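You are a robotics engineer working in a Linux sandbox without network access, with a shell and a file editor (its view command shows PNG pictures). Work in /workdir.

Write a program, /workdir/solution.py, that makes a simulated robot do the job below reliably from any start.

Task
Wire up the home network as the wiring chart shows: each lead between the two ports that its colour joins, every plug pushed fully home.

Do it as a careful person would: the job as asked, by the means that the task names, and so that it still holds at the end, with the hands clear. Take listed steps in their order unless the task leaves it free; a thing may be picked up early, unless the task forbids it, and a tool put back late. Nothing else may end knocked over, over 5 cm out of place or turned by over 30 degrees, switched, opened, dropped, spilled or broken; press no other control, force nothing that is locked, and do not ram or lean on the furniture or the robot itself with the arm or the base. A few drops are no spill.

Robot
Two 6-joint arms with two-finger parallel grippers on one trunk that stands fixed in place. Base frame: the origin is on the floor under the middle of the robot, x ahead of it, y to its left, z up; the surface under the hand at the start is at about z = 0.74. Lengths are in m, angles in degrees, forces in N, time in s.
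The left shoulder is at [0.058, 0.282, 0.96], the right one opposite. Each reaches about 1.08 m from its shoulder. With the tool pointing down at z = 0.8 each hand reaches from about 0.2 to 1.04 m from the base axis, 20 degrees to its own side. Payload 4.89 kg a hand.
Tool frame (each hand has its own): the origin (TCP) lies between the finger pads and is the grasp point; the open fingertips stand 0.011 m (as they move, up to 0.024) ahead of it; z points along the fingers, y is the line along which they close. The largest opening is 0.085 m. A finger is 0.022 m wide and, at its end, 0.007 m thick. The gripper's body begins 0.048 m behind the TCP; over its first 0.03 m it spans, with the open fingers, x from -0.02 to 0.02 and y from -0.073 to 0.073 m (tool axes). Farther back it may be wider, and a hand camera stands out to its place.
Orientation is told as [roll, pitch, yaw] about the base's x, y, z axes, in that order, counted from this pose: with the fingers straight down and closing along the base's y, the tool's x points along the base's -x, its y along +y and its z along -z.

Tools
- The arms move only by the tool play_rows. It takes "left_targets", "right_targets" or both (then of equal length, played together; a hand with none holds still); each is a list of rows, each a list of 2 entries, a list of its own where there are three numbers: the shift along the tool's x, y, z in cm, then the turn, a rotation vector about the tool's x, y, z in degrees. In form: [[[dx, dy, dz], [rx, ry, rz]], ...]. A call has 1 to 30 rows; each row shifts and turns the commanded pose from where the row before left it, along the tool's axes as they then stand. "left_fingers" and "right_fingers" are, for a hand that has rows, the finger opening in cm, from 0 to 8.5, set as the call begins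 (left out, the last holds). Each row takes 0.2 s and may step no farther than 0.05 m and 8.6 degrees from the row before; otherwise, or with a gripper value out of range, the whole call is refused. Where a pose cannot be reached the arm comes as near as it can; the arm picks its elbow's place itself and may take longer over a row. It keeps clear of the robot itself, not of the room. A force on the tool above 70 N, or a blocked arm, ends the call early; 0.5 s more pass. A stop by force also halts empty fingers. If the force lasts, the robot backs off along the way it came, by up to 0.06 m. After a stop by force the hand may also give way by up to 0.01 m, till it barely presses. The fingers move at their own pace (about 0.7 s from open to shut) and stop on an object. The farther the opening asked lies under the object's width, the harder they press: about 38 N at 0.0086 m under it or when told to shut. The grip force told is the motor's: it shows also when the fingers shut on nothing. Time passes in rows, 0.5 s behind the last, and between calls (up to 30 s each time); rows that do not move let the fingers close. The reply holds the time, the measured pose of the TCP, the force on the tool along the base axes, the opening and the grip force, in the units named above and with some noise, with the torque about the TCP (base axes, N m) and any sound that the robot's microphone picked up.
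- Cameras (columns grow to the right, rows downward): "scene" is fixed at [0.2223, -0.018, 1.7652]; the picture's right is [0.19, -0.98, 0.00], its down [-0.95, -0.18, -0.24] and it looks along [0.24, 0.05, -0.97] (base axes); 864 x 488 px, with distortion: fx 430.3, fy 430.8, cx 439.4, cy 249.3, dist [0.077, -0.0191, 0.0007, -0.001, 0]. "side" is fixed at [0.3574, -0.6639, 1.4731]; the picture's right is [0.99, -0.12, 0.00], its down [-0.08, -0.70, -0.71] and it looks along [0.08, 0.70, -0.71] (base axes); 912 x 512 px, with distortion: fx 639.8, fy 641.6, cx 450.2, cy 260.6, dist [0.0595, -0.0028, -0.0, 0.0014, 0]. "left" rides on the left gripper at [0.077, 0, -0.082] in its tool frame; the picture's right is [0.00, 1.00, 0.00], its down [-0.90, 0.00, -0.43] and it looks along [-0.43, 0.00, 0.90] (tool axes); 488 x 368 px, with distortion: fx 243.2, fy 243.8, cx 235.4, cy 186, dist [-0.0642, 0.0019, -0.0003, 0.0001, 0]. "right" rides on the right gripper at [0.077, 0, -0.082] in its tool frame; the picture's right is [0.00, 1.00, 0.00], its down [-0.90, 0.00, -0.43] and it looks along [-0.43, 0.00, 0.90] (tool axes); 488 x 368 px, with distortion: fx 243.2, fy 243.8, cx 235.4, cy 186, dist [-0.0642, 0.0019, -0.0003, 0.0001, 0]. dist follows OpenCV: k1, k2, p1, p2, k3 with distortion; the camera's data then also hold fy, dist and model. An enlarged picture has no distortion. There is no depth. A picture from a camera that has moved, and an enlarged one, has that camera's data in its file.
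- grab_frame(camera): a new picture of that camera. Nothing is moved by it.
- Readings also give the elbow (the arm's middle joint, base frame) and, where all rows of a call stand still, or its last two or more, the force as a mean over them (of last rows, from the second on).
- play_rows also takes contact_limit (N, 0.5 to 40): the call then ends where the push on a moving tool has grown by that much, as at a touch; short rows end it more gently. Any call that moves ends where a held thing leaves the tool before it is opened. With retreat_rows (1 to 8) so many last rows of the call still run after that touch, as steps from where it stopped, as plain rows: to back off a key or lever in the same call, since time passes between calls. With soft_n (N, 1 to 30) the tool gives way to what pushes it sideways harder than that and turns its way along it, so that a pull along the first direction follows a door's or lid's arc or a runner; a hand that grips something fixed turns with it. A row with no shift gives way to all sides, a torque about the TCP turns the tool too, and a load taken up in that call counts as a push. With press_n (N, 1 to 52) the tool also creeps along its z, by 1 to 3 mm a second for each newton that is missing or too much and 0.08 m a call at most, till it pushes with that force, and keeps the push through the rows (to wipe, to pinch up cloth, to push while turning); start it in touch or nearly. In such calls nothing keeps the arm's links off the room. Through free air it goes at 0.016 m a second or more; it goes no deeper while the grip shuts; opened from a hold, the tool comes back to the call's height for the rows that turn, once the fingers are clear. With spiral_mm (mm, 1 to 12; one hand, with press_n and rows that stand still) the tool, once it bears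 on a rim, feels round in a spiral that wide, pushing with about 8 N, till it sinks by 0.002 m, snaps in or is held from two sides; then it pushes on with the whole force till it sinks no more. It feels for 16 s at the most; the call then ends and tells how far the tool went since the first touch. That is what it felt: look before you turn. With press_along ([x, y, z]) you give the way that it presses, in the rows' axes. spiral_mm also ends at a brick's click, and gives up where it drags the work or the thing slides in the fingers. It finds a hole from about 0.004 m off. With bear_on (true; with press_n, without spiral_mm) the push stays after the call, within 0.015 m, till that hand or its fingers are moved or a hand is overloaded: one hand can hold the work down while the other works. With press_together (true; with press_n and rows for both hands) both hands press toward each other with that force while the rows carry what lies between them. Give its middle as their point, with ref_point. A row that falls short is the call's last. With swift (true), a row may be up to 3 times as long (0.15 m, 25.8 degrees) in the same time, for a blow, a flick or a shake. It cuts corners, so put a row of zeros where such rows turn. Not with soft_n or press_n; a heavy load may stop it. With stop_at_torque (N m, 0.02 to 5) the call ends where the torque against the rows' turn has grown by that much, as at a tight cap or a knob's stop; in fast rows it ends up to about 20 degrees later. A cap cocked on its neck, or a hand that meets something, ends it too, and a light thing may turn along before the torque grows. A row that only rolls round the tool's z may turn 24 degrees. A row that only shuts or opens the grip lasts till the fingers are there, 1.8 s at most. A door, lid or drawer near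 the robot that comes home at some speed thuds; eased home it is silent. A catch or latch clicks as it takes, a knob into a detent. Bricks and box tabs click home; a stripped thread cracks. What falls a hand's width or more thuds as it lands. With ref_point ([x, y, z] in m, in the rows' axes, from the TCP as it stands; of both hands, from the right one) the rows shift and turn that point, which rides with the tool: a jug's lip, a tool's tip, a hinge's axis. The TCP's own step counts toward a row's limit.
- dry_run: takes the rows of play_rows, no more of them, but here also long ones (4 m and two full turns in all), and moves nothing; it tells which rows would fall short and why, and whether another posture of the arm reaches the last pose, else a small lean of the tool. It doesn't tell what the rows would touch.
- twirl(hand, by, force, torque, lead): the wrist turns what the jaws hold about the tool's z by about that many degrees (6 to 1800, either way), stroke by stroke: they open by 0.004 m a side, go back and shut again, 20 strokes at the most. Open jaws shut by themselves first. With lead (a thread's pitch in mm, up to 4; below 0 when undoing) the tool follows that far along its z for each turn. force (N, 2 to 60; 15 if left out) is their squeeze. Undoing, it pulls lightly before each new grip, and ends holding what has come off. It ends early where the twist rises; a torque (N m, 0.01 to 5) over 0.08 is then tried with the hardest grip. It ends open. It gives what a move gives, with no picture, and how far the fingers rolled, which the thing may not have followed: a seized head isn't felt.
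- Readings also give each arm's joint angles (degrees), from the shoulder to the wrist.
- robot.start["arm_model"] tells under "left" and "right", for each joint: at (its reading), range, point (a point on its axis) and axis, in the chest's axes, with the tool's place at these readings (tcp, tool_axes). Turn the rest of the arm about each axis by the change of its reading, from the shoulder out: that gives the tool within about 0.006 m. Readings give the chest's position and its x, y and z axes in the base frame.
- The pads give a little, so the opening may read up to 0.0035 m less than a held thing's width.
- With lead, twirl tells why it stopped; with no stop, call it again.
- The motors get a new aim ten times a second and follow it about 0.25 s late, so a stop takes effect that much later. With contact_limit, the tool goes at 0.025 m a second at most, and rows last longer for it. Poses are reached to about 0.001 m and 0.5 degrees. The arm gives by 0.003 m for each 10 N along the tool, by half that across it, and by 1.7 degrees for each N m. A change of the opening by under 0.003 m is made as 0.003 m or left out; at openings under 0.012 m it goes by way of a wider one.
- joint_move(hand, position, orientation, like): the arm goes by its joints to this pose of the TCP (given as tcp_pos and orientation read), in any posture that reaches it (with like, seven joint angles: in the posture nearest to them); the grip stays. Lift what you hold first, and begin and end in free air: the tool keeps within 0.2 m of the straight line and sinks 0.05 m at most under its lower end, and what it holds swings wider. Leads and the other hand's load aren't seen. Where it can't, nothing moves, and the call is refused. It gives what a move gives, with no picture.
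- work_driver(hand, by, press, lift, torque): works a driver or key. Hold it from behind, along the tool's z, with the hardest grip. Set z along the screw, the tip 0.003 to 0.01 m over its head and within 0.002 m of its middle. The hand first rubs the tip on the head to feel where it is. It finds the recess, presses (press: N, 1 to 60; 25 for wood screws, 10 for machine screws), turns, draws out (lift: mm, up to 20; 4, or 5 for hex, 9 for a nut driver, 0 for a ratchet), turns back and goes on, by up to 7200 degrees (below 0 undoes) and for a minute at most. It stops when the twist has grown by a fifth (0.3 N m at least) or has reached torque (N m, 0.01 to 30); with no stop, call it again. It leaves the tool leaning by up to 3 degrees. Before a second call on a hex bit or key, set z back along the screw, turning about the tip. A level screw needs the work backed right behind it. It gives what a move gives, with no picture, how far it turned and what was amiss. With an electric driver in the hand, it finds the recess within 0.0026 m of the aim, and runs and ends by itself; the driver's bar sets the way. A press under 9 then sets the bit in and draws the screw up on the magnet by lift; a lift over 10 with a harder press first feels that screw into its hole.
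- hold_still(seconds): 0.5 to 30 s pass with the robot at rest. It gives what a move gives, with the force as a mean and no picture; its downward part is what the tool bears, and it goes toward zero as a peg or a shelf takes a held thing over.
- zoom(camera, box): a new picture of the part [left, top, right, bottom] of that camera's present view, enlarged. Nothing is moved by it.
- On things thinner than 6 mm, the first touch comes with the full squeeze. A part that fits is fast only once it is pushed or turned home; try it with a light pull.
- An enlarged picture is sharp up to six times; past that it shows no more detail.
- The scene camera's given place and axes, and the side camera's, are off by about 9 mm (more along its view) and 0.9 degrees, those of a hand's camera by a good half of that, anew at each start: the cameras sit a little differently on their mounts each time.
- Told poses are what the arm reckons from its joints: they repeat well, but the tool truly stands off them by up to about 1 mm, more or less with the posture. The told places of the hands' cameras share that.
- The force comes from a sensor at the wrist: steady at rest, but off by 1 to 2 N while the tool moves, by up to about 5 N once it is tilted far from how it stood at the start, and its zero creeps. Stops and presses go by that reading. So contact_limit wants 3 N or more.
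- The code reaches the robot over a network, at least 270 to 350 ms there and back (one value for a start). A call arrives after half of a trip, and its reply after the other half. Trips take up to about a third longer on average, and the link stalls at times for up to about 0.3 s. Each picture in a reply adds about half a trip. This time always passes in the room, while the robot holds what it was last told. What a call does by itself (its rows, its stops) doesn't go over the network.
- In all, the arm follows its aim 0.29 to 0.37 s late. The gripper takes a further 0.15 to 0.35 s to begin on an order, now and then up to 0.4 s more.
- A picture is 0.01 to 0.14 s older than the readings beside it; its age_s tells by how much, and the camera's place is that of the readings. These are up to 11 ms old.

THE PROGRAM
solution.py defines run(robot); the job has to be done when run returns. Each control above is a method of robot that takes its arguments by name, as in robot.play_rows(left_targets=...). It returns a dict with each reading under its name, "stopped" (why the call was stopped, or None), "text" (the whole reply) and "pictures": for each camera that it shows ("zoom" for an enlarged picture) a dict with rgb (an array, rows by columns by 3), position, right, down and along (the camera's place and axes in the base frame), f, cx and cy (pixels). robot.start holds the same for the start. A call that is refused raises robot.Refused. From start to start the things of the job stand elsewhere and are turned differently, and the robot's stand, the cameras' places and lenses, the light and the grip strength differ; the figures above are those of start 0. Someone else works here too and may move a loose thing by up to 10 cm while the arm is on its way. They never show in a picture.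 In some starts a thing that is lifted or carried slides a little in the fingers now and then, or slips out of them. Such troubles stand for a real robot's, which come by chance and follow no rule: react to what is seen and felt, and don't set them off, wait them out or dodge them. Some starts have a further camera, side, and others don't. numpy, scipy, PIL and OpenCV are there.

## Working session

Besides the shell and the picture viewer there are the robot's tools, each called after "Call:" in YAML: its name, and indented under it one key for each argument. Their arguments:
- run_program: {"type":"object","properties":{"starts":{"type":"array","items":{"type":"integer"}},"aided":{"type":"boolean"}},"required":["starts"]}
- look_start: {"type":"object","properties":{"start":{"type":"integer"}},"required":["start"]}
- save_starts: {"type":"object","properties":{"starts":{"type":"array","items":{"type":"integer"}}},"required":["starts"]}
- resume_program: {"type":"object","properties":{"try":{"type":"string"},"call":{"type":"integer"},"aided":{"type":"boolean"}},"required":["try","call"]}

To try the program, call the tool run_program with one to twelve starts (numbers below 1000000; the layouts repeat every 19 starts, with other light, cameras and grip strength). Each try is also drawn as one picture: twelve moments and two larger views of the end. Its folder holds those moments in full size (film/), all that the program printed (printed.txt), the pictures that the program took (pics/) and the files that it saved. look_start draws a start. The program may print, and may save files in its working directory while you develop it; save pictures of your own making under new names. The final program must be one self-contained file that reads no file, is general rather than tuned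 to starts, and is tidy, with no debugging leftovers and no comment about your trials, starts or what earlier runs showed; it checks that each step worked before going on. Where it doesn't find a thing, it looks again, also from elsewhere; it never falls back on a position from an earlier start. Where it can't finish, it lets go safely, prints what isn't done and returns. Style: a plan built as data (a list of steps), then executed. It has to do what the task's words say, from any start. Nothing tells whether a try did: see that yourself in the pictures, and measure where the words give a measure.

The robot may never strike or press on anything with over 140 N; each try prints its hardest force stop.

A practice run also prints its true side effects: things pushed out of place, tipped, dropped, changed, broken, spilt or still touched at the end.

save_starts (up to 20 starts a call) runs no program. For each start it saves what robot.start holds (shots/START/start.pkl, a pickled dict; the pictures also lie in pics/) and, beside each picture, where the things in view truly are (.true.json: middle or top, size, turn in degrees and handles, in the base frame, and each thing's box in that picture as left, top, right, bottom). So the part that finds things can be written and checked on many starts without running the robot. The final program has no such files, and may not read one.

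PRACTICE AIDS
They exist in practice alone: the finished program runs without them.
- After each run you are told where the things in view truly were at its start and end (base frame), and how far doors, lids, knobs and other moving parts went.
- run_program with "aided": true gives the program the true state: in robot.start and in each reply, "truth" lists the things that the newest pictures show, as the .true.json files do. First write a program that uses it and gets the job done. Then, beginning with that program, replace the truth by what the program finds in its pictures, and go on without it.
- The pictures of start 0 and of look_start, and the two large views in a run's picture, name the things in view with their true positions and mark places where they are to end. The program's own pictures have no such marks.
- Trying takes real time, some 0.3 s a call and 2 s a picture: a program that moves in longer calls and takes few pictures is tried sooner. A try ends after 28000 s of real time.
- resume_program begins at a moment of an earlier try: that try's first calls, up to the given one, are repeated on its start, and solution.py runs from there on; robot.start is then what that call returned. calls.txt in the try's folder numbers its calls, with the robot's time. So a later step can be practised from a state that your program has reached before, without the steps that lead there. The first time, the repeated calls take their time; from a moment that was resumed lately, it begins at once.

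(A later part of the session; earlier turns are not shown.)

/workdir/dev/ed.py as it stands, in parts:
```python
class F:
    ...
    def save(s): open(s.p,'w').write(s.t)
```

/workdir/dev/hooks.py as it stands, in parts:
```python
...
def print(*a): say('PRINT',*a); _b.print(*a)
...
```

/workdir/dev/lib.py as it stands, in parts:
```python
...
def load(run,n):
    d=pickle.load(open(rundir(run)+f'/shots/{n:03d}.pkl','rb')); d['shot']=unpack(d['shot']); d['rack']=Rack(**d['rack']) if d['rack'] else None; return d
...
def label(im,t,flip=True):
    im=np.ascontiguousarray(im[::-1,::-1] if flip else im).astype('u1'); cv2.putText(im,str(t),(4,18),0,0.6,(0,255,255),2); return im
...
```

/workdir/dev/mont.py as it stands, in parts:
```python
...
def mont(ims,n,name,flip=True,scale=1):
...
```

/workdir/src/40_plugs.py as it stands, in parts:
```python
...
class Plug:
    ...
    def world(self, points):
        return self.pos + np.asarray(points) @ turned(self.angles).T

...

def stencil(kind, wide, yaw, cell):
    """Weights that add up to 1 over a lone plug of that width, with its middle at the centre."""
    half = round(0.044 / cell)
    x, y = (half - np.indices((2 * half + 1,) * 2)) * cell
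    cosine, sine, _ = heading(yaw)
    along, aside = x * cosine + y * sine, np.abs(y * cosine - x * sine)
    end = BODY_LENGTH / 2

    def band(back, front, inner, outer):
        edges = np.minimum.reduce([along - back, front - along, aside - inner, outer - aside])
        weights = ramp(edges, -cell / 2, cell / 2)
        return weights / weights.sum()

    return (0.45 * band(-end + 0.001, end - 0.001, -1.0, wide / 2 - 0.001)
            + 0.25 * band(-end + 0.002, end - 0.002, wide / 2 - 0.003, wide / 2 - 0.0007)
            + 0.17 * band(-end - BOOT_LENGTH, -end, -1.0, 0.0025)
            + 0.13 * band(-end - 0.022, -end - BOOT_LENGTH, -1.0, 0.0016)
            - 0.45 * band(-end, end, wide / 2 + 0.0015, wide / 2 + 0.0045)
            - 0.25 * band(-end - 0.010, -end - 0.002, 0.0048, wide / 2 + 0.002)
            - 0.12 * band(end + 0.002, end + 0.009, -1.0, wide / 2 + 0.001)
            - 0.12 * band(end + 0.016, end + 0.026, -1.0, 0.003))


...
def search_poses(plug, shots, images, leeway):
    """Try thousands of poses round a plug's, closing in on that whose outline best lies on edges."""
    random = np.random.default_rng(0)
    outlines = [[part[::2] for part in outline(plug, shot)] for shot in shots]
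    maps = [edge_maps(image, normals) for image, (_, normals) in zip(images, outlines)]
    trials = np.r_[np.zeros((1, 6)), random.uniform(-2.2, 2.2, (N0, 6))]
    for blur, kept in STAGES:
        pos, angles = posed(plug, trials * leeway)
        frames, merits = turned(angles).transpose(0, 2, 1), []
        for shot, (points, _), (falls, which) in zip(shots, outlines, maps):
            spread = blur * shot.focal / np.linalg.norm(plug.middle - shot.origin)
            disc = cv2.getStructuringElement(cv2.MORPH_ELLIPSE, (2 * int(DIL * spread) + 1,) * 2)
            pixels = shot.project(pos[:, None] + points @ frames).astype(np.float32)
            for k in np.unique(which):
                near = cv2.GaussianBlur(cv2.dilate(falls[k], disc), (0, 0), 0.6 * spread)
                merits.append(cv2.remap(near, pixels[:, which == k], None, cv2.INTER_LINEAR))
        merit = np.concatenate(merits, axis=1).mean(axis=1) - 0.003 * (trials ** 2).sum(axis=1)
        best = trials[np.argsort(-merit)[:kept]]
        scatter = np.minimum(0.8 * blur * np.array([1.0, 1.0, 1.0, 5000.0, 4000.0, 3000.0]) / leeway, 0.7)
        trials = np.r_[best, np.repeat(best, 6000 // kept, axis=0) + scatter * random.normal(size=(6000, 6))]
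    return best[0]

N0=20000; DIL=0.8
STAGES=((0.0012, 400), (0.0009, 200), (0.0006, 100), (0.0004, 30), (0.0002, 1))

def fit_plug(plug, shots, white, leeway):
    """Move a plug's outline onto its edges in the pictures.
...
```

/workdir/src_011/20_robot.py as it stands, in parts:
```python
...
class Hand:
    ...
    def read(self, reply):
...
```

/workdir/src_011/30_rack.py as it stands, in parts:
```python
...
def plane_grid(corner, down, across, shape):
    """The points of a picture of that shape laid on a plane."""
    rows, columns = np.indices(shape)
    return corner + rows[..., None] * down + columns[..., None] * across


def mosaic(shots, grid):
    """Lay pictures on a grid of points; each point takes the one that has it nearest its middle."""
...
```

View /workdir/view/show.png

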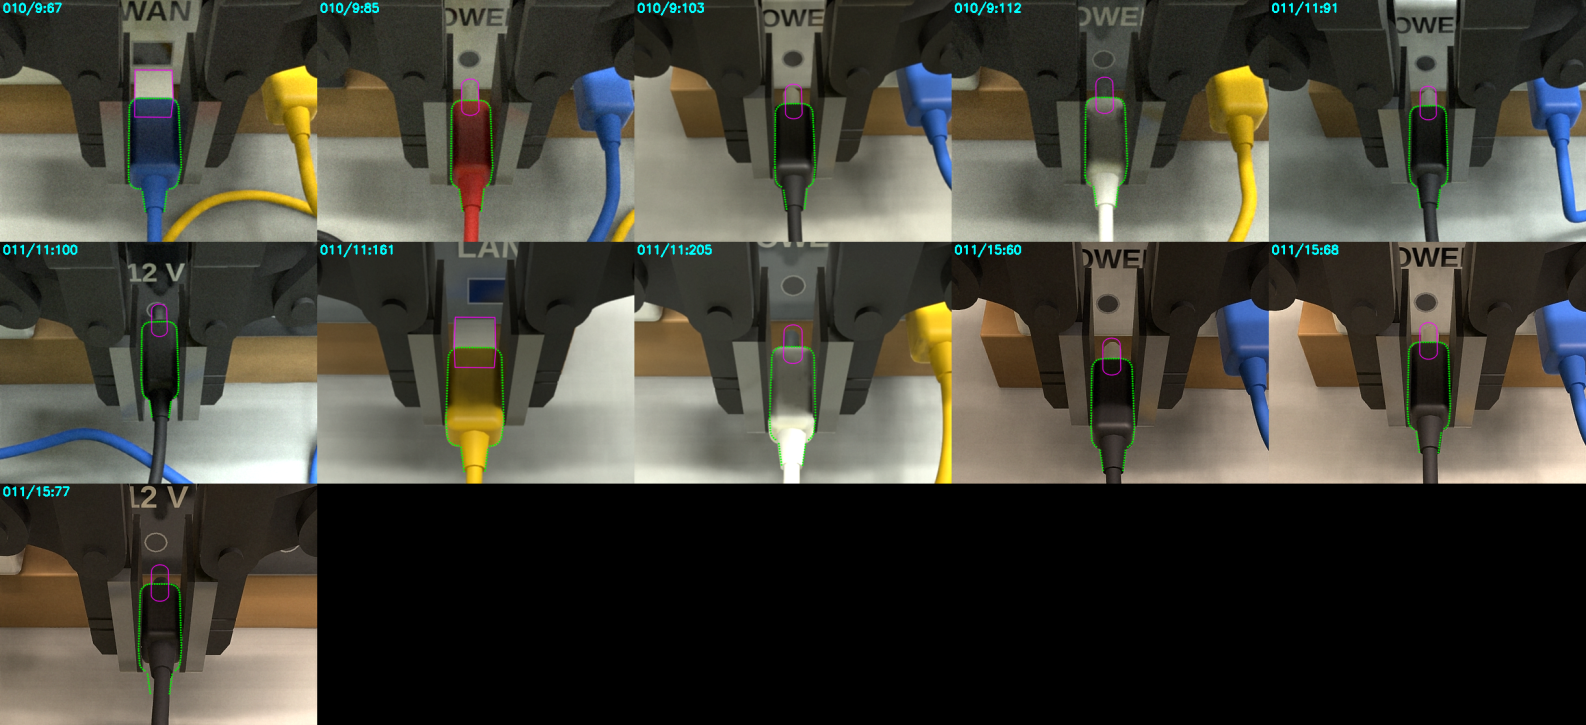

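```bash
cd /workdir; grep -m1 loose runs/011_start15/out.txt | cut -c1-30; python - <<'E'
exec(open('/workdir/dev/lib.py').read())
ims=[]
for run,n in (('011/15',24),('011/11',24),('011/0',24),('010/9',24)):
    ds=[load(run,k) for k in range(n-3,n+1)]; r=ds[0]['rack']; print([d['by'] for d in ds],r.origin)
    cell=0.0018
    g=r.world(plane_grid(np.array([0.12,0.62,0.007]),np.array([-cell,0,0]),np.array([0,-cell,0]),(int(0.6/cell),int(1.24/cell))))
    im=mosaic([d['shot'] for d in ds],g)[0].astype('u1')
    cv2.rectangle(im,(int((0.62-0.335)/cell),int(0.12/cell)),(int((0.62+0.345)/cell),int((0.12+0.355)/cell)),(0,255,0),1)
    ims.append(label(im,run,False))
mont(ims,2,'/workdir/view/show.png',False,1)
E
```

```text
[   90 c51 p24]  loose_plugs  
['survey', 'survey', 'survey', 'survey'] [0.7073 0.0585 0.7394]
['survey', 'survey', 'survey', 'survey'] [0.6574 0.0587 0.7401]
['survey', 'survey', 'survey', 'survey'] [0.6082 0.0102 0.74  ]
['survey', 'survey', 'survey', 'survey'] [ 0.6072 -0.0395  0.7401]
```

View /workdir/view/show.png

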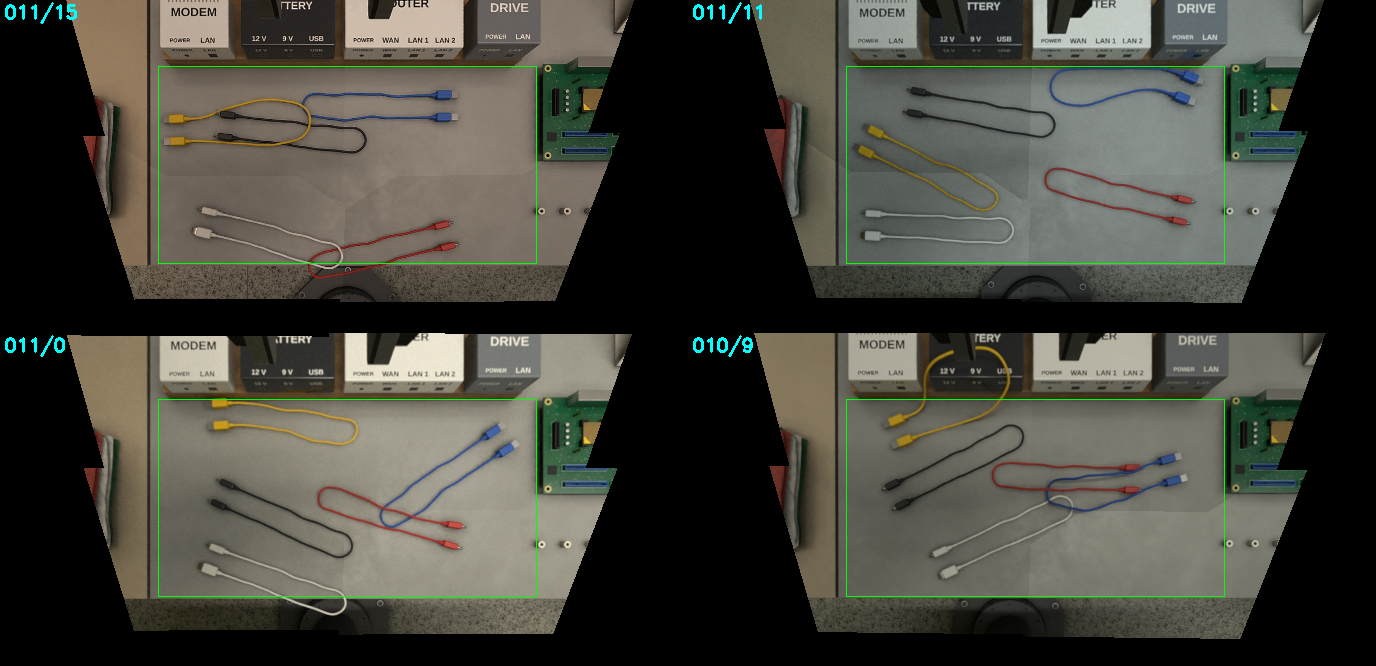

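```bash
cd /workdir; grep -B2 -A3 REACH runs/011_start0/out.txt runs/011_start11/out.txt | cut -c18-230; python - <<'E'
import pickle
s=pickle.load(open('/workdir/shots/0/start.pkl','rb'))
import numpy as np
for k,v in s['arm_model']['left'].items(): print(k,np.round(v,3).tolist() if not isinstance(v,str) else v)
E
```

```text
ut.txt-[  914 c432 p130] plug_in_port left red battery 9 V -> <red barrel [595.2 105.9 786. ] [-0. -0.  0.] s0.88> gap -0.4
ut.txt-[  918 c437 p134] loose_plugs  white -> (<white barrel [340.9 240.8 747. ] [ 0.   0.  70.1] s0.99> <white usb [302.8 252.8 747. ] [ 0.   0.  70.1] s0.98>) 
ut.txt:[  933 c440 p134]    REACH right hand out of reach, approached as far as the arm can: row 24 (row 24: the arm would meet the other arm; short by 0.021 m and 2.0 degrees)
ut.txt-[  933 c440 p134]      stop at [252.2 215.  901. ] [ 0.2 -0.9 -0.2] w 0.03
ut.txt-[  935 c443 p136] examine right -> <white usb [301.2 253.6 744.5] [-0.  -0.  69.6] s0.95> err [-0.9  0.4 -0.5] yaw -0.4 tilt 90
ut.txt-[  947 c448 p137] pick right  -> <grip [ 12.79   0.   -19.68] p0.3 roll0> w 0.0168 z 24.6 s0.92 err [-1.2  0.3 -0.5] yaw -0.4 tilt 90

out.txt-[ 1080 c535 p188] plug_in_port right red battery 9 V -> <red barrel [644.2 155.9 785.9] [ 0.  -0.  -0.3] s0.87> gap -0.4
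out.txt-[ 1084 c540 p192] loose_plugs  white -> (<white usb [352.1 349.8 746.9] [ 0.  0. 90.] s0.94> <white barrel [392.1 349.8 746.9] [ 0.  0. 90.] s0.93>) 
out.txt:[ 1091 c541 p192]    REACH right hand out of reach, approached as far as the arm can: row 12 (row 12: the arm would meet the other arm; short by 0.027 m and 5.0 degrees)
out.txt-[ 1091 c541 p192]      stop at [315.3 306.  928.3] [-0.6 -0.9  0.4] w 0.03
out.txt-[ 1093 c544 p194] examine right -> <white usb [352.9 349.8 744.9] [-0.  0. 87.] s0.91> err [-1.1  0.6 -0.1] yaw -0.0 tilt 90
out.txt-[ 1104 c549 p195] pick right  -> <grip [ 13.88  -0.   -20.6 ] p0.3 roll0> w 0.0172 z 25.5 s0.88 err [-1.1  0.8 -0.1] yaw -0.3 tilt 90
at [0.93, 19.23, 0.0, 80.57, 99.78, 90.0, 0.95]
range [[-170.0, 170.0], [-95.0, 112.0], [0.0, 0.0], [2.0, 164.0], [-66.0, 273.0], [-170.0, 170.0], [-175.0, 175.0]]
point [[0.06, 0.42, 0.0], [0.058, 0.282, 0.0], [0.058, 0.282, 0.0], [0.2, 0.411, 0.401], [0.586, 0.404, 0.334], [0.584, 0.278, 0.334], [0.684, 0.276, 0.234]]
axis [[0.0, 0.0, -1.0], [0.016, 1.0, 0.0], [0.0, 0.0, 0.0], [0.016, 1.0, 0.0], [-0.016, -1.0, 0.0], [1.0, -0.016, -0.0], [0.0, 0.0, 1.0]]Traceback (most recent call last):
  File "<stdin>", line 4, in <module>
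    return _wrapfunc(a, 'round', decimals=decimals, out=out)
    return _wrapit(obj, method, *args, **kwds)
    result = getattr(arr, method)(*args, **kwds)
numpy._core._exceptions._UFuncOutputCastingError: Cannot cast ufunc 'multiply' output from dtype('float64') to dtype('bool') with casting rule 'same_kind'
```

```bash
cd /workdir; grep -h -A1 'push dy' runs/011_start*/out.txt | grep -v '^--' | sed -E 's/.*push dy,dz//; s/.*insert//; s/ +/ /g' | paste - - | cut -c1-150
```

```text
 [-0. -0.7] [0.9 0.2] gap:force 12.9:0 8.6:5 5.4:8 2.8:10 -0.4:13 -0.4:25 -0.4:-4	 left router LAN 1 -> True 
 [-0.1 0.4] [0.2 0.8] gap:force 12.5:0 8.3:6 5.2:9 2.2:11 1.3:18 -0.5:25 -0.7:37 -1.2:-3	 right drive LAN -> True 
 [-0.4 0.3] [0.4 0.4] gap:force 13.2:-0 12.7:16 12.8:32 12.1:2	 [ 0.7 -1.3] [ 1. -0.1] gap:force 12.7:-0 8.5:4 5.6:7 2.5:10 -0.1:15 -0.1:27 -0.2:0
 right router WAN -> True 	 [ 0.9 -1.1] [0.6 0.6] gap:force 13.7:0 8.9:6 5.8:6 4.0:13 1.4:18 -0.5:26 -0.6:36 -0.8:-3
 left modem LAN -> True 	 [-0.5 -1.1] [0.4 0.1] gap:force 10.8:1 7.1:7 5.3:14 3.7:23 -0.3:20 -0.3:34 -0.4:1
 left modem POWER -> True 	 [-0.3 0.1] [0.7 0.8] gap:force 11.3:0 6.4:4 4.1:10 0.9:11 -0.9:19 -0.9:31 -0.9:5
 left battery 12 V -> True 	 [-0.6 -0.4] [0.8 0. ] gap:force 11.2:1 7.0:5 5.1:11 1.3:14 0.0:21 -0.1:32 -0.1:6
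 left router POWER -> True 	 [ 0.4 -0.6] [0.1 0.5] gap:force 11.3:0 6.5:4 4.5:10 1.4:12 -0.4:20 -0.4:33 -0.5:6
 left battery 9 V -> True 	 [-0.7 -0.4] [-0.3 0. ] gap:force 10.0:-0 6.3:6 3.8:11 1.1:14 -0.2:24 -0.1:33 -0.1:9
 right battery USB -> True 	 [ 0.2 -0. ] [-0.3 -0.1] gap:force 11.4:-0 6.7:4 5.0:10 3.7:17 -0.7:20 -0.8:33 -0.8:17
 right drive POWER -> True 	 [ 0.2 -0.7] [0.7 0.6] gap:force 12.5:1 9.0:7 5.7:9 3.9:15 -0.2:15 -0.2:26 -0.3:3
 right router WAN -> True 	 [-0.2 -0.1] [-0.4 0.1] gap:force 13.0:-0 8.8:6 5.8:10 3.7:15 -0.5:14 -0.6:28 -0.6:-6
 left modem LAN -> True 	 [-0. -0.3] [-0.7 0.1] gap:force 11.0:-0 7.5:9 6.0:15 4.5:24 0.1:23 0.0:34 -0.0:2
 left modem POWER -> True 	 [0.2 5.1] [-0.1 12.8] gap:force 16.6:38 13.0:41 6.4:41 2.8:38 -0.7:42 -1.4:52 -1.6:64 -1.8:7 -1.8:6
 left battery 12 V -> True 	 [-0.4 0.4] [0.2 0.1] gap:force 13.0:1 7.3:3 5.5:8 2.1:10 -0.1:16 -0.2:27 -0.1:10
 left router LAN 1 -> True 	 [0.1 0. ] [0.4 0.6] gap:force 13.2:1 8.4:5 5.7:8 2.8:10 -0.5:15 -0.5:28 -0.5:-4
 right drive LAN -> True 	 [-0.3 0.1] [0.3 0. ] gap:force 10.7:1 6.0:6 3.8:11 0.4:12 -0.1:23 -0.3:32 -0.3:-5
 right router POWER -> True 	 [-0.3 -0.5] [ 0.5 -0.2] gap:force 11.5:1 6.5:5 4.7:12 1.8:14 -0.4:20 -0.4:30 -0.5:3
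 right battery 9 V -> True 	 [ 0.1 -0.8] [0.9 0.3] gap:force 10.6:2 6.9:9 4.8:14 2.4:18 -1.5:20 -1.5:31 -1.6:3
 right battery USB -> True 	 [0.3 0. ] [1.3 0.8] gap:force 10.8:1 5.9:4 3.6:9 0.4:12 -1.2:18 -1.2:30 -1.3:4
 right drive POWER -> True 	 [ 0.5 -0.2] [-1. 0.4] gap:force 13.0:1 8.6:4 5.4:7 2.7:10 -0.3:14 -0.3:25 -0.3:-2
 left router WAN -> True 	 [-0.2 -0.2] [-0.8 -0.4] gap:force 13.3:2 8.7:6 6.7:13 3.6:16 0.6:16 0.6:30 0.7:-3
 left modem LAN -> True 	 [-0.4 -0.2] [-1.6 -0.3] gap:force 11.5:0 6.8:6 4.5:11 0.3:11 0.2:24 0.1:4
 left modem POWER -> True 	 [-0.2 -0.3] [-1.5 2. ] gap:force 11.2:0 6.4:7 6.0:17 5.9:30 5.7:39 3.7:40 1.0:38 -1.1:34 -4.0:38 -4.1:45 -4.3:-3
 left battery 12 V -> True 	 [-0.4 0.4] [-1.3 0.2] gap:force 12.5:1 7.9:5 5.6:10 2.9:13 -0.2:17 -0.2:30 -0.2:-5
 left router LAN 1 -> True 	 [ 0.3 -0.5] [-0.4 0.2] gap:force 10.1:-0 6.4:7 4.7:11 1.5:16 -0.0:24 -0.0:35 -0.1:4
 right battery USB -> True 	 [0.3 0.4] [ 0.1 -0. ] gap:force 10.8:-0 6.8:5 4.7:11 1.2:13 0.1:21 0.0:32 -0.2:8
 right drive POWER -> True 	 [-0.5 -0.7] [-0.4 -0.4] gap:force 10.7:-1 6.4:4 3.9:9 0.0:9 0.1:21 0.0:32 0.1:2
 right router POWER -> True 	 [ 0.5 -0.9] [-0.8 0.2] gap:force 11.0:-0 6.4:6 4.5:11 0.9:13 -0.3:23 -0.4:33 -0.5:-9
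 left battery 9 V -> True 	
```

```bash
cd /workdir; python - <<'E'
from dev.ed import F
f=F('src/40_plugs.py')
f.rep('''    return best[0]

N0=20000; DIL=0.8
STAGES=((0.0012, 400), (0.0009, 200), (0.0006, 100), (0.0004, 30), (0.0002, 1))

''','''    return best[0]


''').rep('(N0, 6)','(20000, 6)').rep('in STAGES:','in ((0.0012, 400), (0.0009, 200), (0.0006, 100), (0.0004, 30), (0.0002, 1)):').rep('int(DIL * spread)','int(0.8 * spread)')
f.rep('''def stencil(''','''def table_top(rgb, seen, white, cell):
    """Where a view from above shows the table: all but wide patches that are coloured, rough or unseen."""
    red, green, blue = np.moveaxis(np.log((cv2.GaussianBlur(rgb, (0, 0), 0.001 / cell) + 3.0 * white) / white), -1, 0)
    ripple = np.abs(green - cv2.GaussianBlur(green, (0, 0), 0.002 / cell))
    other = ~seen | (np.hypot(red - green, green - blue) > 0.12) | (cv2.GaussianBlur(ripple, (0, 0), 0.003 / cell) > 0.012)
    small, large = (np.ones((2 * round(size / cell / 2) + 1,) * 2, np.uint8) for size in (0.008, 0.075))
    return cv2.morphologyEx(cv2.morphologyEx(other.astype(np.uint8), cv2.MORPH_CLOSE, small), cv2.MORPH_OPEN, large) == 0


def stencil(''')
f.save()
E
cat > dev/t_table.py <<'E'
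exec(open('/workdir/dev/lib.py').read())
ims=[]
for a in sys.argv[1:]:
    run,n=a.split(':'); n=int(n)
    ds=[load(run,k) for k in range(n-3,n+1)]; r=ds[0]['rack']; cell=0.001
    g=r.world(plane_grid(np.array([0.04,0.46,0.007]),np.array([-cell,0,0]),np.array([0,-cell,0]),(440,920)))
    im,seen=mosaic([d['shot'] for d in ds],g); im[~seen]=np.median(im[seen],axis=0)
    m=table_top(im,seen,ds[0]['white'],cell); im=im.astype('u1'); im[~m]=im[~m]//2+np.array([100,0,100],'u1')
    ims.append(label(im,a,False))
mont(ims,3,'/workdir/view/show.png',False,0.55)
E
python dev/t_table.py 011/15:24 011/11:24 011/0:24 010/9:24 009:24 011/15:183 011/11:217 011/0:134 011/11:192
```

```text
(no output)
```

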